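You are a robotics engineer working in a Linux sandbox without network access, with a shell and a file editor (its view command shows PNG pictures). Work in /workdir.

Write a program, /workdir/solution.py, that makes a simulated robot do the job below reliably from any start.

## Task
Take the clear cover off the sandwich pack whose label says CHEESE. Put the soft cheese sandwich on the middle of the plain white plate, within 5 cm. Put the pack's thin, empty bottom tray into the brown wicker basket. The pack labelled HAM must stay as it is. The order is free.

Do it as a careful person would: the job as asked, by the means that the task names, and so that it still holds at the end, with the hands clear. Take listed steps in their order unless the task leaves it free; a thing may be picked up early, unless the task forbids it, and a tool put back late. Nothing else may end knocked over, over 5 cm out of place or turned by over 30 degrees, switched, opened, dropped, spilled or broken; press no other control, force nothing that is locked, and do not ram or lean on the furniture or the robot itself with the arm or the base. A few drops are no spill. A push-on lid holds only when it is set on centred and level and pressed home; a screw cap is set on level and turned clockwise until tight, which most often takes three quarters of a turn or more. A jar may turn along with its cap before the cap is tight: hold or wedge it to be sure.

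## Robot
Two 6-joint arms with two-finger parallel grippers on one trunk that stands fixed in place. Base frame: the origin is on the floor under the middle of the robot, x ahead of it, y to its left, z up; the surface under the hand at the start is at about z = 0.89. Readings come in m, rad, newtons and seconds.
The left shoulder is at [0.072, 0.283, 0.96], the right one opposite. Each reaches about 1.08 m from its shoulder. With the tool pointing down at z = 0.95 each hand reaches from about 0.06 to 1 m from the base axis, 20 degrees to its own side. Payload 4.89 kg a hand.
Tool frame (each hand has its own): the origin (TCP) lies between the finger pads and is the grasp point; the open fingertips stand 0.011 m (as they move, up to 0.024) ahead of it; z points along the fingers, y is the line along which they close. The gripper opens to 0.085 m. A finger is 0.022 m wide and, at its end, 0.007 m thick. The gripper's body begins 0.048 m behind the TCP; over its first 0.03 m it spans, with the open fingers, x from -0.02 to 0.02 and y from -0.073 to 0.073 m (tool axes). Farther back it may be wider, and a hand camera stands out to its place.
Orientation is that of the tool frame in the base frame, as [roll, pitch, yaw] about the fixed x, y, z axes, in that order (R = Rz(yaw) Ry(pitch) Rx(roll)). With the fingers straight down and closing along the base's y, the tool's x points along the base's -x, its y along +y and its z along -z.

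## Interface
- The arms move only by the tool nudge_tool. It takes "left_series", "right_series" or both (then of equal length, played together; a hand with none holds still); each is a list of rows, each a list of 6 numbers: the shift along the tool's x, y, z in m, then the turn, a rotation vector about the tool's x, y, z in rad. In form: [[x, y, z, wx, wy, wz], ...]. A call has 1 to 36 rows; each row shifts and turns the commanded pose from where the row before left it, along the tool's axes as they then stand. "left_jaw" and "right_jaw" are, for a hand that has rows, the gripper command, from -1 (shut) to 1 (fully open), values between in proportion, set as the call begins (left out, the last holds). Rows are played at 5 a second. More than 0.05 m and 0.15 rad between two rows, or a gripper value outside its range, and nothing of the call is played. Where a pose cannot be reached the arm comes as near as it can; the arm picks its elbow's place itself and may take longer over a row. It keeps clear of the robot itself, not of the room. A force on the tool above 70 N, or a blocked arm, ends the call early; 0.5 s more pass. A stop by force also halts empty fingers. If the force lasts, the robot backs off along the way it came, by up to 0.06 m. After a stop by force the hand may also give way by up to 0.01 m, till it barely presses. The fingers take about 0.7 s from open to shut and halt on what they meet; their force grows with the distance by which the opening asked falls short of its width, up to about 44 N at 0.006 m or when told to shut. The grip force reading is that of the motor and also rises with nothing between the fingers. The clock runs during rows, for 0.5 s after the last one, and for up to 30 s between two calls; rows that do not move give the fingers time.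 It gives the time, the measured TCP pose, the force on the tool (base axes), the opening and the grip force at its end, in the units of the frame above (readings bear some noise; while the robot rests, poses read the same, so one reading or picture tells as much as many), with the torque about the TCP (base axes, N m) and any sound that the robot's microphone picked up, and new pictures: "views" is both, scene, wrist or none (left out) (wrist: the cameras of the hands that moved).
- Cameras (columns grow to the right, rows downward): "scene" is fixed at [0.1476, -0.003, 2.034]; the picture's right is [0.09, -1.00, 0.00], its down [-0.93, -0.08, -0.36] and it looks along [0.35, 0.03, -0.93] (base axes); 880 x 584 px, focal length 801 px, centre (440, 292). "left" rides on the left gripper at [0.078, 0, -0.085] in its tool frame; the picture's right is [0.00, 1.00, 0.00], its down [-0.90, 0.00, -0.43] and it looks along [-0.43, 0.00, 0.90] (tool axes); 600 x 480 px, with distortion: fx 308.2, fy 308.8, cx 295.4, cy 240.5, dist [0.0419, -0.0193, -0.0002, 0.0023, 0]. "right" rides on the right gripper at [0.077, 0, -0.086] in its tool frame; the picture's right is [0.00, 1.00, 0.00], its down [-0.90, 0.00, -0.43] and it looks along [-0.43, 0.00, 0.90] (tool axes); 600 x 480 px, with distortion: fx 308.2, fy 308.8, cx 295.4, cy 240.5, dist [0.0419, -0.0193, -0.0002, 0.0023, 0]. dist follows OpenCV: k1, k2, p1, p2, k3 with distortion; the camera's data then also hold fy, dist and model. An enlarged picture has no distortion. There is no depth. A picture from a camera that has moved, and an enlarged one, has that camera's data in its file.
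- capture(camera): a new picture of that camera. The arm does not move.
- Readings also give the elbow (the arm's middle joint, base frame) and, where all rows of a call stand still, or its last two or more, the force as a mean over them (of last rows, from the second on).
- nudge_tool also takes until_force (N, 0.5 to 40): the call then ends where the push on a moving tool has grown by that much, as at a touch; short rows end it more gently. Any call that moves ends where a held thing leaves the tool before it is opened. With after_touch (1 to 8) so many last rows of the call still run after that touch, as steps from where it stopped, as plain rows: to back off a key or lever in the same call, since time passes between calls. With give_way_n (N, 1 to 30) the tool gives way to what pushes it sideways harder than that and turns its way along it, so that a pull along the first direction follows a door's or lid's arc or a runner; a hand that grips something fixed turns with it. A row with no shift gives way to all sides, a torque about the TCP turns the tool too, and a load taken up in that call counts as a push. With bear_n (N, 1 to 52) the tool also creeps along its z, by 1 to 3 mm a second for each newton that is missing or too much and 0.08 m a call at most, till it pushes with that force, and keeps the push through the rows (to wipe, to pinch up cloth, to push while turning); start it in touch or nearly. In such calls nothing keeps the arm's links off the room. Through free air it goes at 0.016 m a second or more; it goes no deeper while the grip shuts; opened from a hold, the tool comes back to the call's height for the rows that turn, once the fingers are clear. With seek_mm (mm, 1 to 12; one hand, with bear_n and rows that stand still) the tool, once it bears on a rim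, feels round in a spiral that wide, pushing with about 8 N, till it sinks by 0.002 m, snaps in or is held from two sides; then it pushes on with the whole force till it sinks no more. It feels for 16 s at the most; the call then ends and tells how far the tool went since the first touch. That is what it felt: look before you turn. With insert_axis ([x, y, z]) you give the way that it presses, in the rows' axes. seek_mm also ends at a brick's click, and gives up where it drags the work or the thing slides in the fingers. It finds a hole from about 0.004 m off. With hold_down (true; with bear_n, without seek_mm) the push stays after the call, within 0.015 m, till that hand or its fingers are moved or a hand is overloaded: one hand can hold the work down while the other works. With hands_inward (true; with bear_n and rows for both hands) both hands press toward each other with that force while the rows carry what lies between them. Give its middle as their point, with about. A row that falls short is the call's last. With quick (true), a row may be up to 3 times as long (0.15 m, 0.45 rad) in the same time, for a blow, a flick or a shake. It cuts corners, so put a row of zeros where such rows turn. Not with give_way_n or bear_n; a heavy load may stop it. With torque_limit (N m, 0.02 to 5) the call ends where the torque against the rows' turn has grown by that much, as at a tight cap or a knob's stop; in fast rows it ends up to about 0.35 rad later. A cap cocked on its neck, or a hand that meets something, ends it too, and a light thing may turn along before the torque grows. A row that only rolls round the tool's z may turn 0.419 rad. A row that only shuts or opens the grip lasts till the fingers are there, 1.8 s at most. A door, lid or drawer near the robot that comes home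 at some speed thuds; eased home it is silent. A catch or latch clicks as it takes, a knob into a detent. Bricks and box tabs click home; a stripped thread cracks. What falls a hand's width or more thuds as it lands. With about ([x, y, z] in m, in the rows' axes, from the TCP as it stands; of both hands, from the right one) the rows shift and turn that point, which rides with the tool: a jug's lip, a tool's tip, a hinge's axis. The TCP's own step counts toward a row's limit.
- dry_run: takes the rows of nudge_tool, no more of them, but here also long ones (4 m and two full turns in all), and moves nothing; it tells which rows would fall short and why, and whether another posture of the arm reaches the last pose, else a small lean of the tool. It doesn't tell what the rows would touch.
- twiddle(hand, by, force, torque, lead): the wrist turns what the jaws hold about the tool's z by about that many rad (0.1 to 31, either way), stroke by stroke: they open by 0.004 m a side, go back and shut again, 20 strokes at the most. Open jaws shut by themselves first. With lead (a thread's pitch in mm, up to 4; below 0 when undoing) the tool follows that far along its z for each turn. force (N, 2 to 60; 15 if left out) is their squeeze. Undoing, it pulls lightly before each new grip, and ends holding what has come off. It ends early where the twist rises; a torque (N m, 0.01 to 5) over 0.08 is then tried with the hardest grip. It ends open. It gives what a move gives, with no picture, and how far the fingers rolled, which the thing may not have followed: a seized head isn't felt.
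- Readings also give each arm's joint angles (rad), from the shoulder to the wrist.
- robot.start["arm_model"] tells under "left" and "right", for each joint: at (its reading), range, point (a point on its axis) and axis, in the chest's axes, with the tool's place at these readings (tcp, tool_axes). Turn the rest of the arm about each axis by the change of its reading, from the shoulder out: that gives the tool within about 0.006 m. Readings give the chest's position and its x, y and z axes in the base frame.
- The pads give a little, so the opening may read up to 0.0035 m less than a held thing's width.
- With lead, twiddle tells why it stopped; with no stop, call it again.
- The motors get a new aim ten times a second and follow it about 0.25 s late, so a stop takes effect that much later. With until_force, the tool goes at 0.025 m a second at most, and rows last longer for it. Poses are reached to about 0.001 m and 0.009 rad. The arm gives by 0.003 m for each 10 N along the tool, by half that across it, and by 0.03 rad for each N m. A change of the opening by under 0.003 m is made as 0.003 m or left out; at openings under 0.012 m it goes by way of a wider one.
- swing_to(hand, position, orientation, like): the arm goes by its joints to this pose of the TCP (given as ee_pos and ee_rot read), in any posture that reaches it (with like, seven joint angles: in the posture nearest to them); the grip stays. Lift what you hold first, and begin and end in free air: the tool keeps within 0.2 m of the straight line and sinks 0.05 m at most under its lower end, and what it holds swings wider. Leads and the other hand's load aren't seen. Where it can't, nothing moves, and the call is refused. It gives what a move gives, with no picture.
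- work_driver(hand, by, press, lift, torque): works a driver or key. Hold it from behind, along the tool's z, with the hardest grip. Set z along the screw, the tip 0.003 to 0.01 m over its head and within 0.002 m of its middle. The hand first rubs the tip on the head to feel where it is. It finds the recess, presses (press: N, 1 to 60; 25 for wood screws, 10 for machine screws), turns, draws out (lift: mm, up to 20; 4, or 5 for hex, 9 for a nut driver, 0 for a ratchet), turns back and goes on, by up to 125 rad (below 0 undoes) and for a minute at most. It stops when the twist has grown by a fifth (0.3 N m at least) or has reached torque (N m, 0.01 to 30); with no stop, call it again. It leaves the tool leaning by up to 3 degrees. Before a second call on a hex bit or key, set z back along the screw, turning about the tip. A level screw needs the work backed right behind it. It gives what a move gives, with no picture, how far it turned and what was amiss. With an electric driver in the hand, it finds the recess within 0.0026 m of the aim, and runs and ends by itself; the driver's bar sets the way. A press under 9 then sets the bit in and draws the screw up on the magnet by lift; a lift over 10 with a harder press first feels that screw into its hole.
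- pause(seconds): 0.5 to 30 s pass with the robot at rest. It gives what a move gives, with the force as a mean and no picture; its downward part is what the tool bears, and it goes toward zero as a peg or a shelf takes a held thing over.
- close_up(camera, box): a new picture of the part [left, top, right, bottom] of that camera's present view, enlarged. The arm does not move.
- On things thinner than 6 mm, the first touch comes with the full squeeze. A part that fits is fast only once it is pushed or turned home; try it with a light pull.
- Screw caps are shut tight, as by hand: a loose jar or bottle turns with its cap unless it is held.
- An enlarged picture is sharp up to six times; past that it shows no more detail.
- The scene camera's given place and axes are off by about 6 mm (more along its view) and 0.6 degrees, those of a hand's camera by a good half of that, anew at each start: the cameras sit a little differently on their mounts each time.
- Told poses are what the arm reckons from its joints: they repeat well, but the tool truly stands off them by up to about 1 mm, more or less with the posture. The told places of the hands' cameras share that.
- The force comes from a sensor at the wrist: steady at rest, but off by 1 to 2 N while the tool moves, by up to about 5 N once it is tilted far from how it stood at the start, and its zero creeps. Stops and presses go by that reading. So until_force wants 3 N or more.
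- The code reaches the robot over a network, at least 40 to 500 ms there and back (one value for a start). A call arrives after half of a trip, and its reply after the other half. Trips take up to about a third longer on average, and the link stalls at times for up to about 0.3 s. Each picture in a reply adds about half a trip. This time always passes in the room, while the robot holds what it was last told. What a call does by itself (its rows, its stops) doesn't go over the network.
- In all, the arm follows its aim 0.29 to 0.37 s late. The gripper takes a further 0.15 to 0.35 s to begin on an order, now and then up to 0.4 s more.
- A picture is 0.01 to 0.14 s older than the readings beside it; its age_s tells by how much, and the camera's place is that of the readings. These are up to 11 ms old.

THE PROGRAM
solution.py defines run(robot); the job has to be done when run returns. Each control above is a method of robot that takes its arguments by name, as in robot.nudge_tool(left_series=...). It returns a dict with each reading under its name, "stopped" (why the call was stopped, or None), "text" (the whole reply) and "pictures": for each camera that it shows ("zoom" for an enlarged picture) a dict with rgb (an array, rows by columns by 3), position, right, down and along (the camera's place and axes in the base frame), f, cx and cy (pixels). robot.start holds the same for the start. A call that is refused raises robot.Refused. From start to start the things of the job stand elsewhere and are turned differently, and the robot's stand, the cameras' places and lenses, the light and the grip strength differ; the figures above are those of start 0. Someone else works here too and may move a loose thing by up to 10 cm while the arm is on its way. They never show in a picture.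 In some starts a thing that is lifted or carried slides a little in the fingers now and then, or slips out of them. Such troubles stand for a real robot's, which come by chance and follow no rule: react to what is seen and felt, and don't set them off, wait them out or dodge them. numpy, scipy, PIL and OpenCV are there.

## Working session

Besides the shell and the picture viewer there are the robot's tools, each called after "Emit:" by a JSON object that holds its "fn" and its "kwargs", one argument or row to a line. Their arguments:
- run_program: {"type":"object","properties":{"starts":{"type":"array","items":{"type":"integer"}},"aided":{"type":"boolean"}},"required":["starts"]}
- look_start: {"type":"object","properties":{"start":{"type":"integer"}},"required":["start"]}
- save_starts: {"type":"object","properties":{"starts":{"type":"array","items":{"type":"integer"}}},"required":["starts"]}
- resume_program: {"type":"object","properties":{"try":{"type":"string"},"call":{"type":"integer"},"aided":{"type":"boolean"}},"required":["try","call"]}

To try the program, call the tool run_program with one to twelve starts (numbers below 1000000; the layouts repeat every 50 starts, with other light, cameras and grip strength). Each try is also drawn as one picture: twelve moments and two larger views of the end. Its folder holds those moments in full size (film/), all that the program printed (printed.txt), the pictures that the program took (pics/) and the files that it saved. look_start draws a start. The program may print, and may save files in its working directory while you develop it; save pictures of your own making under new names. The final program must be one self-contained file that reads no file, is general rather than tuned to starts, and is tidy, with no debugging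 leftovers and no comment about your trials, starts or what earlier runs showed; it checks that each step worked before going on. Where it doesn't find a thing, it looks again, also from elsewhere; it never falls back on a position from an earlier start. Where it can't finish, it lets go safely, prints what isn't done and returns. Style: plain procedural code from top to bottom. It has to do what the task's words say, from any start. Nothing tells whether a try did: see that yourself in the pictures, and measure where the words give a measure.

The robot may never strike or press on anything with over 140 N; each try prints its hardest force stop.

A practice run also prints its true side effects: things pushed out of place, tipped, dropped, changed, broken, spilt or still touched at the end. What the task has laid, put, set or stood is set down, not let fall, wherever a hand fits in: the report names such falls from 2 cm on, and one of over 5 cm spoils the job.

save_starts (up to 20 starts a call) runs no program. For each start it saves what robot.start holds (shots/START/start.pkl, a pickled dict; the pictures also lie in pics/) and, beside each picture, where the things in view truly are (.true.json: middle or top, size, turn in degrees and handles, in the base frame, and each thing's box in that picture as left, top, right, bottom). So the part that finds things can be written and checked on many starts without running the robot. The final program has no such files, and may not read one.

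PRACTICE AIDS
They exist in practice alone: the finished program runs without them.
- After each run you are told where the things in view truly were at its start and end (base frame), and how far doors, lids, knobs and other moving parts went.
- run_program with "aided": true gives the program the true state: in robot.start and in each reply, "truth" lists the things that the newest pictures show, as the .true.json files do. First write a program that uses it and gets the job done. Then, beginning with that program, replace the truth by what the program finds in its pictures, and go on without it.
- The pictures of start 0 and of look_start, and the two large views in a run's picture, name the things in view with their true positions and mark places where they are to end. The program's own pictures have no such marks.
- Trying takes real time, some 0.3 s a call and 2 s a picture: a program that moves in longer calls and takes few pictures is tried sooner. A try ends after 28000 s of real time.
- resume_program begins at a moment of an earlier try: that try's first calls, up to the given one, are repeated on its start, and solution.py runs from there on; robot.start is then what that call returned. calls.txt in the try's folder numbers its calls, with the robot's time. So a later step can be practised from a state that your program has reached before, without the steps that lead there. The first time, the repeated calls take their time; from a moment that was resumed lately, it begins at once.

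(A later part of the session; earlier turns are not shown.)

```bash
cd /workdir; cut -c1-200 runs/029_start1/log.txt | sed -n '/^ 6[5-9]/,$p'; cat runs/029_start1/printed.txt; ls runs/029_start1
```

```text
 65  144.7 . move<travel<rest L [0.4192, 0.3491, 1.1488] 0.0853 0.0 R [0.4205, -0.351, 1.1506] 0.0853 0.1 
 66  147.5 . move<travel<view_from<close_in L [0.4194, 0.349, 1.149] 0.0853 0.0 R [0.7468, -0.3321, 1.1492] 0.0853 0.1 
 66  147.5 - fit_outline basket [ 0.7625 -0.3003 63.2435 -0.001 ] 0.95 0.9 err -0.5 0.7 0.2
 66  147.5 - close_in basket [ 0.7625 -0.3003 63.2435 -0.001 ] err -0.5 0.7 0.2
 66  147.5 - shows_tray_inside  False 
 67  150.8 . move<travel<view_from<close_in L [0.4195, 0.349, 1.149] 0.0853 0.0 R [0.38, -0.1184, 1.0492] 0.0853 0.1 
 67  150.8 - fit_outline tray [ 0.3803 -0.1181 14.9931 -0.0014] 0.96 1.0 err -0.7 -0.1 -0.0
 67  150.8 - has_flange  False 
 67  150.8 - close_in tray [ 0.3803 -0.1181 14.9931 -0.0014] err -0.7 -0.1 -0.0
 67  150.8 - fit_outline plate [ 0.6341  0.1796 -0.     -0.0003] 0.0 0.0 err 1.1 -0.4 0.0
 67  150.8 - fit_outline plate [ 0.6026  0.0676  0.     -0.0024] 0.4 0.27 err -30.4 -112.4 0.0
 67  150.8 - fit_outline basket [ 0.7625 -0.3003 63.2435  0.    ] 0.0 0.0 err -0.5 0.7 0.2
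 67  150.8 - fit_outline basket [ 0.6542 -0.2126 12.6003 -0.0018] 0.39 0.07 err -108.8 88.4 -50.4
 67  150.8 - rising_spot  [ 0.4403 -0.2481 14.9931  0.    ] 
 68  152.8 . move<grasp<put_tray_in_basket L [0.4194, 0.349, 1.149] 0.0853 0.0 R [0.3802, -0.1181, 0.9476] 0.0853 0.0 
 68  152.8 - fit_outline tray [ 0.382  -0.1181 14.9116 -0.0018] 0.98 1.0 err 1.0 -0.1 -0.1
 68  152.8 - still_there tray True 
 69  155.6 . move<lower<grasp<put_tray_in_basket L [0.4195, 0.349, 1.149] 0.0853 0.0 R [0.3802, -0.1181, 0.9076] 0.0853 0.0 
 69  155.6 - lower  True 
 69  155.6 - fit_outline tray [ 0.3824 -0.1176 15.3572 -0.0042] 0.88 0.97 err 1.4 0.4 0.4
 69  155.6 - still_there tray True 
 70  157.7 . set_jaws<grasp<put_tray_in_basket L [0.4194, 0.349, 1.149] 0.0853 0.0 R [0.3803, -0.118, 0.9077] 0.0699 17.7 
 70  157.7 - grasp tray True 
 71  162.1 ! move<carry<put_tray_in_basket L [0.4193, 0.349, 1.1491] 0.0853 0.1 R [0.7236, -0.2929, 1.0655] 0.0636 0.2 stopped in row 19 (right hand): the held thing left the tool; the commanded pose 
 71  162.1 ! carry  False 
 72  163.3 . set_jaws<release<put_tray_in_basket L [0.4195, 0.349, 1.149] 0.0853 0.1 R [0.7238, -0.2929, 1.0652] 0.0804 0.1 
 73  164.3 . move<release<put_tray_in_basket L [0.4195, 0.349, 1.149] 0.0853 0.0 R [0.7238, -0.2929, 1.0652] 0.0804 0.0 
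 74  165.7 . set_jaws<release<put_tray_in_basket L [0.4195, 0.349, 1.149] 0.0853 0.1 R [0.7238, -0.2929, 1.0652] 0.0853 0.0 
 75  167.2 . move<travel<view_from<close_in L [0.4195, 0.3489, 1.149] 0.0853 0.0 R [0.7465, -0.3323, 1.1496] 0.0853 0.1 
 75  167.2 - fit_outline basket [ 0.7623 -0.3005 63.2446 -0.0011] 0.95 0.9 err -0.7 0.5 0.2
 75  167.2 - close_in basket [ 0.7623 -0.3005 63.2446 -0.0011] err -0.7 0.5 0.2
 75  167.2 - shows_tray_inside  False 
 76  168.9 . move<travel<view_from<close_in L [0.4194, 0.349, 1.149] 0.0853 0.0 R [0.7239, -0.2918, 1.0508] 0.0853 0.0 
 76  168.9 - fit_outline tray [ 0.741  -0.2779 63.3334  0.0019] 0.66 1.0 err 233.0 -97.9 -30.7
 76  168.9 - has_flange  False 
 77  170.4 . move<travel<view_from<close_in L [0.4195, 0.349, 1.149] 0.0853 0.0 R [0.7234, -0.2933, 1.0996] 0.0853 0.0 
 77  170.4 - fit_outline tray [ 0.7429 -0.2813 62.8413  0.0053] 0.59 1.0 err 234.9 -101.3 -31.2
 77  170.4 - has_flange  False 
 77  170.4 ! close_in tray None 
 78  173.1 . move<travel<view_from<overviews L [0.4195, 0.349, 1.149] 0.0853 0.2 R [0.4996, -0.151, 1.1596] 0.0853 0.2 
 78  173.1 - fit_outline tray [  0.5056  -0.1813 -86.3154  -0.0007] 0.85 1.0 err -2.4 -1.3 -0.3
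 78  173.1 - has_flange  False 
 78  173.1 - fit_outline tray [ 0.5626 -0.059  -0.4252  0.0097] 0.92 1.0 err 54.6 121.0 85.6
 78  173.1 - has_flange  True 
 78  173.1 - fit_outline tray [  0.502   -0.1006 -89.3991   0.0023] 0.56 1.0 err -6.0 79.4 -3.4
 79  176.9 . move<travel<view_from<close_in L [0.4194, 0.349, 1.149] 0.0853 0.1 R [0.5059, -0.1818, 1.0495] 0.0853 0.1 
 79  176.9 - fit_outline tray [  0.5062  -0.181  -86.5398  -0.0018] 0.99 1.0 err -1.8 -1.0 -0.5
 79  176.9 - has_flange  False 
 79  176.9 - close_in tray [  0.5062  -0.181  -86.5398  -0.0018] err -1.8 -1.0 -0.5
 79  176.9 - fit_outline plate [ 0.6341  0.1796 -0.     -0.0003] 0.0 0.0 err 1.1 -0.4 0.0
 79  176.9 - fit_outline plate [ 0.5261  0.0716  0.     -0.0003] 0.0 0.0 err -106.9 -108.4 0.0
 79  176.9 - fit_outline basket [ 0.7637 -0.3005 63.2323  0.0023] 0.31 0.03 err 0.7 0.5 0.2
 79  176.9 - fit_outline basket [ 0.6983 -0.256  57.0574  0.0004] 0.53 0.2 err -64.7 45.0 -5.9
 79  176.9 - rising_spot  [  0.5562  -0.271  -86.5398   0.    ] 
 80  178.9 . move<grasp<put_tray_in_basket L [0.4194, 0.349, 1.149] 0.0853 0.0 R [0.5064, -0.1804, 0.9479] 0.0853 0.2 
 80  178.9 - fit_outline tray [  0.5062  -0.1817 -86.5082  -0.0017] 0.99 1.0 err -1.8 -1.7 -0.5
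 80  178.9 - still_there tray True 
 81  181.7 . move<lower<grasp<put_tray_in_basket L [0.4195, 0.349, 1.149] 0.0853 0.1 R [0.5062, -0.1811, 0.9075] 0.0853 0.1 
 81  181.7 - lower  True 
 81  181.7 - fit_outline tray [  0.5069  -0.1821 -86.5621  -0.0023] 1.0 0.97 err -1.1 -2.1 -0.6
 81  181.7 - still_there tray True 
 82  183.3 . set_jaws<grasp<put_tray_in_basket L [0.4194, 0.349, 1.149] 0.0853 0.0 R [0.5063, -0.1811, 0.9075] 0.0699 17.8 
 82  183.3 - grasp tray True 
 83  186.9 ! move<carry<put_tray_in_basket L [0.4194, 0.349, 1.149] 0.0853 0.1 R [0.6283, -0.2807, 1.0501] 0.0649 0.1 stopped in row 15 (right hand): the held thing left the tool; the commanded pose i
 83  186.9 ! carry  False 
 84  188.3 . set_jaws<release<put_tray_in_basket L [0.4195, 0.349, 1.149] 0.0853 0.1 R [0.6284, -0.2806, 1.0497] 0.0808 0.1 
 85  189.3 . move<release<put_tray_in_basket L [0.4195, 0.349, 1.149] 0.0853 0.2 R [0.6283, -0.2806, 1.0497] 0.0808 0.1 
 86  190.7 . set_jaws<release<put_tray_in_basket L [0.4195, 0.349, 1.149] 0.0853 0.1 R [0.6283, -0.2806, 1.0498] 0.0853 0.1 
 87  194.2 . move<travel<view_from<close_in L [0.4195, 0.349, 1.149] 0.0853 0.0 R [0.7461, -0.3323, 1.1494] 0.0853 0.1 
 87  194.2 - fit_outline basket [ 0.7628 -0.3008 62.9061 -0.0011] 0.96 0.92 err -0.2 0.2 -0.1
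 87  194.2 - close_in basket [ 0.7628 -0.3008 62.9061 -0.0011] err -0.2 0.2 -0.1
 87  194.2 - shows_tray_inside  False 
 88  197.9 . move<travel<view_from<close_in L [0.4195, 0.349, 1.149] 0.0853 0.0 R [0.6287, -0.2806, 1.0502] 0.0853 0.2 
 88  197.9 - fit_outline tray [  0.5833  -0.2902 -83.8019  -0.0013] 1.0 1.0 err -0.7 -0.2 0.2
 88  197.9 - has_flange  False 
 89  200.4 . move<travel<view_from<close_in L [0.4195, 0.3489, 1.149] 0.0853 0.0 R [0.5829, -0.2906, 1.05] 0.0853 0.0 
 89  200.4 - fit_outline tray [  0.583   -0.29   -83.8888  -0.0017] 1.0 1.0 err -1.0 -0.0 0.1
 89  200.4 - has_flange  False 
 89  200.4 - close_in tray [  0.583   -0.29   -83.8888  -0.0017] err -1.0 -0.0 0.1
 89  200.4 - fit_outline plate [ 0.6341  0.1796 -0.     -0.0003] 0.0 0.0 err 1.1 -0.4 0.0
 89  200.4 - fit_outline plate [ 0.5261  0.0716  0.     -0.0003] 0.0 0.0 err -106.9 -108.4 0.0
 89  200.4 - fit_outline basket [ 0.7571 -0.2988 63.2602  0.002 ] 0.48 0.27 err -5.9 2.2 0.3
 89  200.4 - fit_outline basket [ 0.7343 -0.2832 63.2376  0.0061] 0.74 0.32 err -28.7 17.8 0.2
 89  200.4 - rising_spot  [  0.523   -0.31   -83.8888   0.    ] 
 90  202.4 . move<grasp<put_tray_in_basket L [0.4195, 0.349, 1.149] 0.0853 0.1 R [0.5836, -0.2905, 0.9477] 0.0853 0.0 
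 90  202.4 - fit_outline tray [  0.5831  -0.2914 -83.9538  -0.0017] 1.0 1.0 err -0.9 -1.4 0.0
 90  202.4 - still_there tray True 
 91  205.2 . move<lower<grasp<put_tray_in_basket L [0.4195, 0.349, 1.149] 0.0853 0.0 R [0.5825, -0.2895, 0.9071] 0.0853 0.2 
 91  205.2 - lower  True 
 91  205.2 - fit_outline tray [  0.5833  -0.2916 -83.9345  -0.0026] 1.0 0.97 err -0.7 -1.6 0.1
 91  205.2 - still_there tray True 
 92  207.5 . set_jaws<grasp<put_tray_in_basket L [0.4194, 0.349, 1.149] 0.0853 0.1 R [0.5826, -0.2896, 0.9085] 0.0699 17.8 
 92  207.5 - grasp tray True 
 93  213.7 . move<carry<put_tray_in_basket L [0.4195, 0.349, 1.149] 0.0853 0.1 R [0.7627, -0.3019, 1.0685] 0.0699 17.6 
 93  213.7 - carry  True 
 93  213.7 - fit_outline basket [ 0.7637 -0.298  63.2252 -0.0015] 0.92 0.57 err 0.7 3.0 0.2
 94  215.0 . move<carry<lower_tray_into_basket<put_tray_in_basket L [0.4194, 0.349, 1.149] 0.0853 0.0 R [0.7634, -0.3008, 1.0195] 0.0699 17.6 
 94  215.0 - carry  True 
 95  218.8 ! move<lower<lower_tray_into_basket<put_tray_in_basket L [0.4196, 0.349, 1.149] 0.0853 0.0 R [0.7633, -0.3003, 0.9386] 0.0645 0.0 stopped in row 17 (right hand): the held thing left the too
 95  218.8 ! lower  False 
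 96  220.4 . set_jaws<release<put_tray_in_basket L [0.4195, 0.349, 1.149] 0.0853 0.0 R [0.7634, -0.3004, 0.9387] 0.0804 0.1 
 97  222.1 . move<release<put_tray_in_basket L [0.4195, 0.349, 1.149] 0.0853 0.1 R [0.7629, -0.3002, 1.0401] 0.0804 0.1 
 98  223.5 . set_jaws<release<put_tray_in_basket L [0.4195, 0.349, 1.149] 0.0853 0.1 R [0.763, -0.3001, 1.0405] 0.0853 0.1 
 99  225.1 . move<travel<view_from<close_in L [0.4195, 0.3489, 1.149] 0.0853 0.0 R [0.7469, -0.3324, 1.1497] 0.0853 0.2 
 99  225.1 - fit_outline basket [ 0.7624 -0.3005 63.3592 -0.0009] 0.95 0.9 err -0.6 0.5 0.4
 99  225.1 - close_in basket [ 0.7624 -0.3005 63.3592 -0.0009] err -0.6 0.5 0.4
 99  225.1 - shows_tray_inside  True 
100  226.1 . move<travel<rest<clear_hands L [0.4199, 0.3496, 1.1502] 0.0853 0.0 R [0.7469, -0.332, 1.1497] 0.0853 0.1 
101  228.8 . move<travel<rest<clear_hands L [0.4199, 0.3496, 1.1501] 0.0853 0.0 R [0.4202, -0.3488, 1.1496] 0.0853 0.1 
The job is done.
calls.txt
data.pkl
film
film.png
log.txt
pics
printed.txt
solution.py
```

```bash
cd /workdir; cut -c1-200 runs/029_start2/log.txt
```

```text
  0    0.0 .  L [0.5014, 0.2503, 1.2387] 0.0852 0.1 R [0.4447, -0.1658, 1.2092] 0.0852 0.2 
  1    1.6 . move<travel<rest<survey L [0.42, 0.3498, 1.15] 0.0852 0.1 R [0.4447, -0.1658, 1.2092] 0.0852 0.0 
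  1    1.6 - fit_outline cover [ 0.6224 -0.0877 -0.7494  0.0262] 0.82 1.0 err 2.4 12.3 -0.7
  1    1.6 - fit_outline cover [ 0.7685  0.4915 -6.4837  0.0278] 0.8 1.0 err 148.5 591.5 -6.5
  2    3.8 . move<travel<view_from<close_in L [0.4199, 0.3497, 1.1497] 0.0852 0.0 R [0.6224, -0.0874, 1.0697] 0.0852 0.0 
  2    3.8 - fit_outline cover [ 0.6164 -0.0998  0.1925  0.0123] 0.84 1.0 err -3.6 0.2 0.2
  3    5.2 . move<travel<view_from<close_in L [0.4199, 0.3497, 1.1497] 0.0852 0.0 R [0.6159, -0.0998, 1.07] 0.0852 0.1 
  3    5.2 - fit_outline cover [ 0.6169 -0.0991  0.0347  0.0119] 0.87 1.0 err -3.1 0.9 0.0
  3    5.2 - close_in cover [ 0.6169 -0.0991  0.0347  0.0119] err -3.1 0.9 0.0
  3    5.2 - read_label  CHEESE 
  4    6.5 . move<travel<view_from<close_in L [0.4199, 0.3497, 1.1497] 0.0852 0.1 R [0.6171, -0.0995, 1.0699] 0.0852 0.1 
  4    6.5 - fit_outline cover [ 0.6169 -0.0995  0.1503  0.0107] 0.86 1.0 err -3.1 0.5 0.2
  4    6.5 - close_in cover [ 0.6169 -0.0995  0.1503  0.0107] err -3.1 0.5 0.2
  5    9.0 . move<travel<view_from<calibrate L [0.4198, 0.3497, 1.1497] 0.0852 0.0 R [0.6171, -0.0995, 1.07] 0.0852 0.1 
  5    9.0 - fit_outline cover [ 0.6188 -0.0968  0.2747  0.0109] 0.77 1.0 err -1.2 3.2 0.3
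  6   12.7 . move<travel<view_from<calibrate L [0.4199, 0.3497, 1.1497] 0.0852 0.0 R [0.6171, -0.0994, 1.0701] 0.0852 0.1 
  6   12.7 - fit_outline cover [ 0.6179 -0.1026 -0.018   0.0108] 0.78 1.0 err -2.1 -2.6 -0.0
  7   15.3 . move<travel<view_from<calibrate L [0.4199, 0.3497, 1.1497] 0.0852 0.0 R [0.6169, -0.0993, 1.0702] 0.0852 0.1 
  7   15.3 - fit_outline cover [ 0.6171 -0.0995  0.2281  0.0108] 0.86 1.0 err -2.9 0.5 0.2
  7   15.3 - calibrate cover True [-0.6162  2.6012  3.2915]
  8   17.4 . move<travel<view_from<find_edge L [0.4199, 0.3496, 1.1497] 0.0852 0.1 R [0.4505, -0.1408, 1.1503] 0.0852 0.1 
  8   17.4 - spot_edge  0.398867969253616 
  9   19.0 . move<travel<view_from<find_edge L [0.4199, 0.3497, 1.1497] 0.0852 0.0 R [0.4861, -0.1394, 1.0403] 0.0852 0.1 
  9   19.0 - spot_edge  0.4008587429808108 
  9   19.0 - find_edge  0.4008587429808108 
 10   22.1 . move<travel<view_from<close_in L [0.4199, 0.3496, 1.1497] 0.0852 0.0 R [0.7389, -0.4083, 1.1489] 0.0852 0.0 
 10   22.1 - fit_outline basket [ 0.7671 -0.4078 22.2318  0.0019] 0.97 0.93 err 2.1 -0.8 0.2
 11   23.8 . move<travel<view_from<close_in L [0.4199, 0.3497, 1.1497] 0.0852 0.1 R [0.7352, -0.4207, 1.1495] 0.0852 0.1 
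 11   23.8 - fit_outline basket [ 0.7672 -0.4068 21.3868  0.001 ] 0.96 0.87 err 2.2 0.2 -0.6
 11   23.8 - close_in basket [ 0.7672 -0.4068 21.3868  0.001 ] err 2.2 0.2 -0.6
 12   26.7 . move<travel<rest<survey L [0.4199, 0.3496, 1.1496] 0.0852 0.0 R [0.4194, -0.3496, 1.1494] 0.0852 0.1 
 12   26.7 - fit_outline plate [0.6085 0.1641 0.     0.0253] 0.99 1.0 err 4.5 9.1 0.0
 13   29.1 . move<travel<view_from<close_in L [0.6083, 0.1641, 1.0904] 0.0852 0.0 R [0.4196, -0.3496, 1.1495] 0.0852 0.0 
 13   29.1 - fit_outline plate [0.5898 0.1414 0.     0.0285] 0.31 1.0 err -14.2 -13.6 0.0
 14   30.6 . move<travel<view_from<close_in L [0.608, 0.1645, 1.1404] 0.0852 0.0 R [0.4196, -0.3495, 1.1495] 0.0852 0.0 
 14   30.6 - fit_outline plate [ 0.6054  0.1509  0.     -0.0001] 0.99 1.0 err 1.4 -4.1 0.0
 15   31.9 . move<travel<view_from<close_in L [0.6059, 0.1511, 1.1393] 0.0852 0.0 R [0.4197, -0.3494, 1.1495] 0.0852 0.0 
 15   31.9 - fit_outline plate [ 0.6052  0.1511  0.     -0.0003] 0.98 1.0 err 1.2 -3.9 0.0
 15   31.9 - close_in plate [ 0.6052  0.1511  0.     -0.0003] err 1.2 -3.9 0.0
 16   34.4 . move<travel<view_from<calibrate L [0.6055, 0.1508, 1.0904] 0.0852 0.0 R [0.4197, -0.3496, 1.1495] 0.0852 0.0 
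 16   34.4 - fit_outline plate [ 0.6022  0.15    0.     -0.0015] 0.97 1.0 err -1.8 -5.0 0.0
 17   38.0 . move<travel<view_from<calibrate L [0.6055, 0.1508, 1.0907] 0.0852 0.0 R [0.4196, -0.3495, 1.1495] 0.0852 0.0 
 17   38.0 - fit_outline plate [ 0.6072  0.1546  0.     -0.0015] 0.94 1.0 err 3.2 -0.4 0.0
 18   40.5 . move<travel<view_from<calibrate L [0.6051, 0.1514, 1.0904] 0.0852 0.1 R [0.4197, -0.3495, 1.1495] 0.0852 0.0 
 18   40.5 - fit_outline plate [ 0.6058  0.151   0.     -0.0015] 0.98 1.0 err 1.8 -4.0 0.0
 18   40.5 - calibrate plate True [ 3.261  -2.0119 -2.617 ]
 19   42.8 . move<travel<rest<survey L [0.4198, 0.3497, 1.1489] 0.0852 0.1 R [0.4197, -0.3495, 1.1495] 0.0852 0.1 
 19   42.8 - survey  True 
 20   45.7 . move<travel<view_from<close_in L [0.4202, 0.3498, 1.1492] 0.0852 0.2 R [0.6172, -0.0997, 1.0698] 0.0852 0.0 
 20   45.7 - fit_outline cover [ 0.6198 -0.0997  0.0722  0.0102] 0.87 1.0 err -0.2 0.3 0.1
 20   45.7 - close_in cover [ 0.6198 -0.0997  0.0722  0.0102] err -0.2 0.3 0.1
 20   45.7 - fit_outline plate [0.6045 0.1524 0.     0.0037] 1.0 0.43 err 0.5 -2.6 0.0
 20   45.7 - fit_outline basket [ 0.7672 -0.4068 21.3868  0.001 ] 0.0 0.0 err 2.2 0.2 -0.6
 20   45.7 - fit_outline basket [  0.6715  -0.3962 -70.2131   0.0015] 0.98 0.1 err -93.5 10.8 87.8
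 20   45.7 - via_point cover [ 0.5255 -0.1094  7.5361  0.    ] 
 21   47.5 . move<grasp<bring_pack_to_edge<take_cover_off L [0.4201, 0.3496, 1.1493] 0.0852 0.2 R [0.6189, -0.1004, 0.9998] 0.0852 0.1 
 21   47.5 - fit_outline cover [ 0.6196 -0.0999  0.1155  0.0109] 0.83 1.0 err -0.4 0.1 0.1
 21   47.5 - still_there cover True 
 22   50.5 . move<lower<grasp<bring_pack_to_edge L [0.4201, 0.3496, 1.1493] 0.0852 0.0 R [0.62, -0.0992, 0.9516] 0.0852 0.1 
 22   50.5 - lower  True 
 23   51.8 . set_jaws<grasp<bring_pack_to_edge<take_cover_off L [0.4201, 0.3496, 1.1493] 0.0852 0.0 R [0.6201, -0.0993, 0.9519] 0.066 18.3 
 23   51.8 - grasp cover True 
 24   54.0 . move<carry<bring_pack_to_edge<take_cover_off L [0.4203, 0.3496, 1.1491] 0.0852 0.1 R [0.4317, -0.1195, 0.9596] 0.066 17.9 
 24   54.0 - carry  True 
 25   55.4 . move<lower<bring_pack_to_edge<take_cover_off L [0.4201, 0.3495, 1.1493] 0.0852 0.1 R [0.4313, -0.1186, 0.9528] 0.066 18.1 
 25   55.4 - lower  True 
 26   56.8 . set_jaws<release<bring_pack_to_edge<take_cover_off L [0.4201, 0.3496, 1.1493] 0.0852 0.0 R [0.4313, -0.1186, 0.9527] 0.0852 0.1 
 27   58.3 . move<release<bring_pack_to_edge<take_cover_off L [0.4201, 0.3496, 1.1492] 0.0852 0.1 R [0.4313, -0.1186, 1.0393] 0.0852 0.0 
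 28   59.5 . move<travel<view_from<close_in L [0.4201, 0.3495, 1.1493] 0.0852 0.1 R [0.4313, -0.1185, 1.0706] 0.0852 0.1 
 28   59.5 - fit_outline cover [ 0.4319 -0.1187 15.0542  0.01  ] 0.94 1.0 err 0.0 0.3 0.1
 28   59.5 - close_in cover [ 0.4319 -0.1187 15.0542  0.01  ] err 0.0 0.3 0.1
 28   59.5 - fit_outline plate [0.6032 0.1524 0.     0.0023] 1.0 0.13 err -0.8 -2.6 0.0
 28   59.5 - fit_outline plate [0.6007 0.1526 0.     0.0045] 1.0 0.15 err -3.3 -2.4 0.0
 28   59.5 - fit_outline basket [ 0.7672 -0.4068 21.3868  0.001 ] 0.0 0.0 err 2.2 0.2 -0.6
 28   59.5 - fit_outline basket [ 0.6766 -0.3407 21.2416  0.0008] 0.91 0.07 err -88.4 66.3 -0.8
 28   59.5 - bring_pack_to_edge  [ 0.4319 -0.1187 15.0542  0.009 ] 
 29   61.1 . move<reach_for_tray_end<take_cover_off L [0.4201, 0.3496, 1.1493] 0.0852 0.0 R [0.45, -0.1201, 1.1498] 0.0852 0.0 
 30   65.8 . swing<reach_for_tray_end<take_cover_off L [0.4201, 0.3496, 1.1493] 0.0852 0.1 R [0.4504, -0.1206, 1.15] 0.0852 0.0 
 31   69.0 . move<reach_for_tray_end<take_cover_off L [0.42, 0.3496, 1.1493] 0.0852 0.0 R [0.3194, -0.1484, 0.8855] 0.0852 0.1 
 32   71.5 . move<reach_for_tray_end<take_cover_off L [0.4201, 0.3496, 1.1493] 0.0852 0.1 R [0.3619, -0.1373, 0.8863] 0.0852 0.1 
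 32   71.5 - reach_for_tray_end  True 
 33   74.9 . move<travel<view_from<close_in L [0.4325, -0.1187, 1.0697] 0.0852 0.0 R [0.3619, -0.1374, 0.8864] 0.0852 0.1 
 33   74.9 - fit_outline cover [ 0.4298 -0.1198 15.1475  0.0088] 0.94 1.0 err -2.0 -0.9 0.1
 33   74.9 - close_in cover [ 0.4298 -0.1198 15.1475  0.0088] err -2.0 -0.9 0.1
 33   74.9 - fit_outline plate [ 0.6014  0.1545  0.     -0.003 ] 1.0 0.15 err -2.6 -0.5 0.0
 33   74.9 - fit_outline plate [0.5966 0.1444 0.     0.0051] 1.0 0.15 err -7.4 -10.6 0.0
 33   74.9 - fit_outline basket [ 0.7672 -0.4068 21.3868  0.001 ] 0.0 0.0 err 2.2 0.2 -0.6
 33   74.9 - fit_outline basket [ 0.6699 -0.3399 21.0064  0.0018] 0.93 0.07 err -95.1 67.1 -1.0
 33   74.9 - cover_spot  [ 0.6369 -0.0995  0.1503  0.    ] 
 34   76.7 . move<grasp<take_cover_off L [0.4317, -0.1187, 0.9997] 0.0852 0.2 R [0.3619, -0.1373, 0.8864] 0.0852 0.1 
 34   76.7 - fit_outline cover [ 0.4296 -0.1201 14.9822  0.0072] 0.84 1.0 err -2.3 -1.1 -0.0
 34   76.7 - still_there cover True 
 35   79.6 . move<lower<grasp<take_cover_off L [0.4316, -0.119, 0.9512] 0.0852 0.0 R [0.3619, -0.1373, 0.8864] 0.0852 0.1 
 35   79.6 - lower  True 
 36   81.0 . set_jaws<grasp<take_cover_off L [0.4316, -0.119, 0.9515] 0.066 17.0 R [0.3619, -0.1373, 0.8864] 0.0852 0.1 
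 36   81.0 - grasp cover True 
 37   82.7 . set_jaws<unsnap<take_cover_off L [0.4316, -0.1189, 0.9516] 0.066 17.6 R [0.3617, -0.1375, 0.8865] 0.0701 17.6 
 38   84.1 ! move<unsnap<take_cover_off L [0.4315, -0.1191, 0.9641] 0.066 18.0 R [0.3618, -0.1375, 0.8864] 0.0701 18.6  heard: pop
 39   85.5 . set_jaws<unsnap<take_cover_off L [0.4314, -0.1191, 0.9638] 0.066 17.4 R [0.3618, -0.1375, 0.8865] 0.0852 0.1 
 39   85.5 - unsnap  True 
 40   88.5 . move<carry<take_cover_off L [0.6372, -0.0992, 0.9634] 0.066 17.6 R [0.362, -0.1376, 0.8864] 0.0852 0.0 
 40   88.5 - carry  True 
 41   90.7 . move<lower<take_cover_off L [0.6372, -0.0992, 0.9426] 0.066 17.2 R [0.3621, -0.1375, 0.8864] 0.0852 0.0 stopped in row 6 (left hand): the force on the tool changed by as much as was asked
 41   90.7 - lower  True 
 42   92.3 . set_jaws<release<take_cover_off L [0.6372, -0.0992, 0.9426] 0.0852 0.1 R [0.3621, -0.1375, 0.8864] 0.0852 0.0 
 43   93.9 . move<release<take_cover_off L [0.6367, -0.0986, 1.0398] 0.0852 0.2 R [0.3622, -0.1375, 0.8864] 0.0852 0.1 
 44   95.3 . move<travel<view_from<close_in L [0.6372, -0.0998, 1.0703] 0.0852 0.0 R [0.3621, -0.1375, 0.8864] 0.0852 0.0 
 44   95.3 - fit_outline cover [ 0.6348 -0.0997 -0.1049 -0.0009] 0.85 1.0 err -2.2 -0.7 -0.1
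 44   95.3 - close_in cover [ 0.6348 -0.0997 -0.1049 -0.0009] err -2.2 -0.7 -0.1
 45   98.8 . move<travel<rest<take_cover_off L [0.4184, 0.3504, 1.148] 0.0852 0.1 R [0.3621, -0.1374, 0.8864] 0.0852 0.1 
 46  102.4 . move<withdraw_from_tray_end<take_cover_off L [0.4188, 0.3501, 1.1482] 0.0852 0.2 R [0.4503, -0.1211, 1.1501] 0.0852 0.0 
 47  107.1 . swing<withdraw_from_tray_end<take_cover_off L [0.4188, 0.3501, 1.1482] 0.0852 0.0 R [0.4506, -0.1198, 1.15] 0.0852 0.0 
 48  109.1 . move<travel<rest<withdraw_from_tray_end L [0.4187, 0.35, 1.1482] 0.0852 0.2 R [0.419, -0.3506, 1.1504] 0.0852 0.1 
 49  111.5 . move<travel<view_from<close_in L [0.6055, 0.1515, 1.089] 0.0852 0.1 R [0.4195, -0.3505, 1.1504] 0.0852 0.1 
 49  111.5 - fit_outline plate [0.6031 0.1541 0.     0.0001] 0.98 1.0 err -0.9 -0.9 0.0
 49  111.5 - close_in plate [ 0.6031  0.1541 -0.      0.0001] err -0.9 -0.9 0.0
 50  114.4 . move<travel<view_from<close_in L [0.4321, -0.1187, 1.0504] 0.0852 0.1 R [0.4195, -0.3505, 1.1504] 0.0852 0.0 
 50  114.4 - fit_sandwich sandwich [ 0.4266 -0.1204 16.8357  0.009 ] 0.94 err -4.6 -0.9 1.7
 51  115.6 . move<travel<view_from<close_in L [0.4271, -0.1204, 1.0506] 0.0852 0.2 R [0.4195, -0.3502, 1.1503] 0.0852 0.1 
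 51  115.6 - fit_sandwich sandwich [ 0.4264 -0.1205 14.864   0.009 ] 0.94 err -4.8 -1.0 -0.3
 51  115.6 - close_in sandwich [ 0.4264 -0.1205 14.864   0.009 ] err -4.8 -1.0 -0.3
 51  115.6 - via_point sandwich [ 0.4547 -0.0432 14.864   0.    ] 
 52  117.3 . move<grasp<put_sandwich_on_plate L [0.4263, -0.1202, 0.9733] 0.0852 0.1 R [0.4194, -0.3502, 1.1503] 0.0852 0.0 
 52  117.3 - fit_sandwich sandwich [ 0.4249 -0.1206 15.6577  0.009 ] 0.93 err -6.3 -1.1 0.5
 52  117.3 - still_there sandwich True 
 53  120.0 . move<lower<grasp<put_sandwich_on_plate L [0.4264, -0.1208, 0.9338] 0.0852 0.1 R [0.4194, -0.3502, 1.1503] 0.0852 0.1 
 53  120.0 - lower  True 
 53  120.0 - fit_sandwich sandwich [ 0.4275 -0.1221  9.9929  0.009 ] 0.92 err -3.7 -2.6 -5.1
 53  120.0 - still_there sandwich True 
 54  121.8 . set_jaws<squeeze_gently<grasp<put_sandwich_on_plate L [0.4264, -0.1208, 0.9339] 0.0559 0.2 R [0.4194, -0.3502, 1.1503] 0.0852 0.1 
 55  123.0 . set_jaws<squeeze_gently<grasp<put_sandwich_on_plate L [0.4264, -0.1208, 0.9339] 0.0533 0.5 R [0.4194, -0.3502, 1.1503] 0.0852 0.2 
 56  124.5 . set_jaws<squeeze_gently<grasp<put_sandwich_on_plate L [0.4264, -0.1208, 0.9342] 0.0499 1.8 R [0.4194, -0.3502, 1.1503] 0.0852 0.0 
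 57  125.9 . set_jaws<squeeze_gently<grasp<put_sandwich_on_plate L [0.4263, -0.1209, 0.9345] 0.0473 2.8 R [0.4194, -0.3502, 1.1503] 0.0852 0.0 
 58  127.3 . set_jaws<squeeze_gently<grasp<put_sandwich_on_plate L [0.4262, -0.1208, 0.9349] 0.0437 3.4 R [0.4194, -0.3502, 1.1503] 0.0852 0.1 
 58  127.3 - grasp sandwich True 
 59  130.6 . move<carry<put_sandwich_on_plate L [0.6021, 0.1547, 0.961] 0.0432 2.6 R [0.4197, -0.3501, 1.1502] 0.0852 0.1 
 59  130.6 - carry  True 
 59  130.6 - fit_outline plate [ 0.6025  0.1551  0.     -0.0011] 0.87 0.72 err -1.5 0.1 0.0
 60  133.5 . move<lower<put_sandwich_on_plate L [0.6034, 0.154, 0.9384] 0.0432 2.9 R [0.4196, -0.3502, 1.1502] 0.0852 0.0 stopped in row 9 (left hand): the force on the tool changed by as much as was 
 60  133.5 - lower  True 
 61  135.1 . set_jaws<release<put_sandwich_on_plate L [0.6034, 0.154, 0.9384] 0.0756 0.0 R [0.4196, -0.3502, 1.1502] 0.0852 0.1 
 62  136.8 . move<release<put_sandwich_on_plate L [0.6029, 0.1538, 1.0396] 0.0756 0.0 R [0.4197, -0.3502, 1.1501] 0.0852 0.1 
 63  138.0 . set_jaws<release<put_sandwich_on_plate L [0.6029, 0.1538, 1.0396] 0.0852 0.2 R [0.4196, -0.3502, 1.1502] 0.0852 0.1 
 64  139.4 . move<travel<view_from<close_in L [0.6026, 0.1539, 1.0897] 0.0852 0.1 R [0.4196, -0.3502, 1.1502] 0.0852 0.1 
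 64  139.4 - fit_outline plate [ 0.6029  0.1541  0.     -0.0002] 0.98 1.0 err -1.1 -0.9 0.0
 64  139.4 - close_in plate [ 0.6029  0.1541  0.     -0.0002] err -1.1 -0.9 0.0
 65  140.9 . move<travel<view_from<close_in L [0.6043, 0.1535, 1.0502] 0.0852 0.0 R [0.4197, -0.3503, 1.1501] 0.0852 0.1 
 65  140.9 - fit_sandwich sandwich [ 0.6032  0.154  15.9248  0.0115] 0.93 err -4.8 -1.5 0.7
 65  140.9 - close_in sandwich [ 0.6032  0.154  15.9248  0.0115] err -4.8 -1.5 0.7
 66  143.3 . move<travel<rest L [0.4196, 0.351, 1.1494] 0.0852 0.1 R [0.4197, -0.3501, 1.1501] 0.0852 0.0 
 67  146.1 . move<travel<view_from<close_in L [0.4201, 0.3508, 1.1497] 0.0852 0.2 R [0.734, -0.42, 1.1497] 0.0852 0.1 
 67  146.1 - fit_outline basket [ 0.7663 -0.4067 21.7979  0.0008] 0.95 0.88 err 1.3 0.3 -0.2
 67  146.1 - close_in basket [ 0.7663 -0.4067 21.7979  0.0008] err 1.3 0.3 -0.2
 67  146.1 - shows_tray_inside  False 
 68  149.4 . move<travel<view_from<close_in L [0.4201, 0.3507, 1.1496] 0.0852 0.1 R [0.4319, -0.1187, 1.05] 0.0852 0.0 
 68  149.4 - fit_outline tray [ 0.4328 -0.1185 14.9017 -0.0002] 0.97 1.0 err 1.8 0.5 -0.1
 68  149.4 - has_flange  False 
 68  149.4 - close_in tray [ 0.4328 -0.1185 14.9017 -0.0002] err 1.8 0.5 -0.1
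 68  149.4 - fit_outline plate [0.6045 0.1537 0.     0.0001] 1.0 0.08 err 0.5 -1.3 0.0
 68  149.4 - fit_outline plate [ 0.4936  0.0677  0.     -0.0077] 0.3 0.65 err -110.4 -87.3 0.0
 68  149.4 - fit_outline basket [ 0.7663 -0.4067 21.7979  0.    ] 0.0 0.0 err 1.3 0.3 -0.2
 68  149.4 - fit_outline basket [  0.6581  -0.377  -62.1657  -0.0004] 0.93 0.02 err -106.9 30.0 -84.2
 68  149.4 - rising_spot  [ 0.4928 -0.2785 14.9017  0.    ] 
 69  151.5 . move<grasp<put_tray_in_basket L [0.42, 0.3508, 1.1497] 0.0852 0.0 R [0.4329, -0.1186, 0.9477] 0.0852 0.2 
 69  151.5 - fit_outline tray [ 0.4326 -0.1183 14.992  -0.0006] 0.96 1.0 err 1.6 0.7 -0.0
 69  151.5 - still_there tray True 
 70  154.3 . move<lower<grasp<put_tray_in_basket L [0.4201, 0.3507, 1.1496] 0.0852 0.1 R [0.4328, -0.1187, 0.9066] 0.0852 0.1 
 70  154.3 - lower  True 
 70  154.3 - fit_outline tray [ 0.433  -0.1181 14.9194 -0.0006] 1.0 0.68 err 2.0 0.9 -0.1
 70  154.3 - still_there tray True 
 71  156.2 . set_jaws<grasp<put_tray_in_basket L [0.4201, 0.3507, 1.1496] 0.0852 0.0 R [0.4328, -0.1187, 0.9066] 0.0701 17.7 
 71  156.2 - grasp tray True 
 72  160.9 . move<carry<put_tray_in_basket L [0.4201, 0.3508, 1.1497] 0.0852 0.2 R [0.7675, -0.4066, 1.0684] 0.0701 18.0 
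 72  160.9 - carry  True 
 72  160.9 - fit_outline basket [ 0.7695 -0.4055 21.7137 -0.0002] 0.95 0.57 err 4.5 1.5 -0.3
 73  162.2 . move<carry<lower_tray_into_basket<put_tray_in_basket L [0.42, 0.3508, 1.1497] 0.0852 0.0 R [0.7661, -0.4066, 1.0201] 0.0701 17.4 
 73  162.2 - carry  True 
 74  165.7 ! move<lower<lower_tray_into_basket<put_tray_in_basket L [0.4201, 0.3507, 1.1496] 0.0852 0.0 R [0.7662, -0.4066, 0.9492] 0.0643 0.0 stopped in row 15 (right hand): the held thing left the t
 74  165.7 ! lower  False 
 75  166.9 . set_jaws<release<put_tray_in_basket L [0.4201, 0.3507, 1.1496] 0.0852 0.1 R [0.7661, -0.4065, 0.949] 0.0804 0.0 
 76  168.4 . move<release<put_tray_in_basket L [0.4201, 0.3507, 1.1496] 0.0852 0.0 R [0.7658, -0.4065, 1.0403] 0.0804 0.0 
 77  169.6 . set_jaws<release<put_tray_in_basket L [0.4201, 0.3507, 1.1496] 0.0852 0.0 R [0.7658, -0.4064, 1.0405] 0.0852 0.1 
 78  171.3 . move<travel<view_from<close_in L [0.4201, 0.3507, 1.1496] 0.0852 0.1 R [0.7342, -0.4196, 1.1498] 0.0852 0.0 
 78  171.3 - fit_outline basket [ 0.7669 -0.407  21.6773  0.0007] 0.95 0.87 err 1.9 -0.0 -0.3
 78  171.3 - close_in basket [ 0.7669 -0.407  21.6773  0.0007] err 1.9 -0.0 -0.3
 78  171.3 - shows_tray_inside  True 
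 79  172.4 . move<travel<rest<clear_hands L [0.4202, 0.3498, 1.1496] 0.0852 0.0 R [0.7342, -0.4196, 1.1496] 0.0852 0.0 
 80  175.8 . move<travel<rest<clear_hands L [0.4199, 0.3498, 1.1496] 0.0852 0.1 R [0.4204, -0.35, 1.1496] 0.0852 0.1 
```

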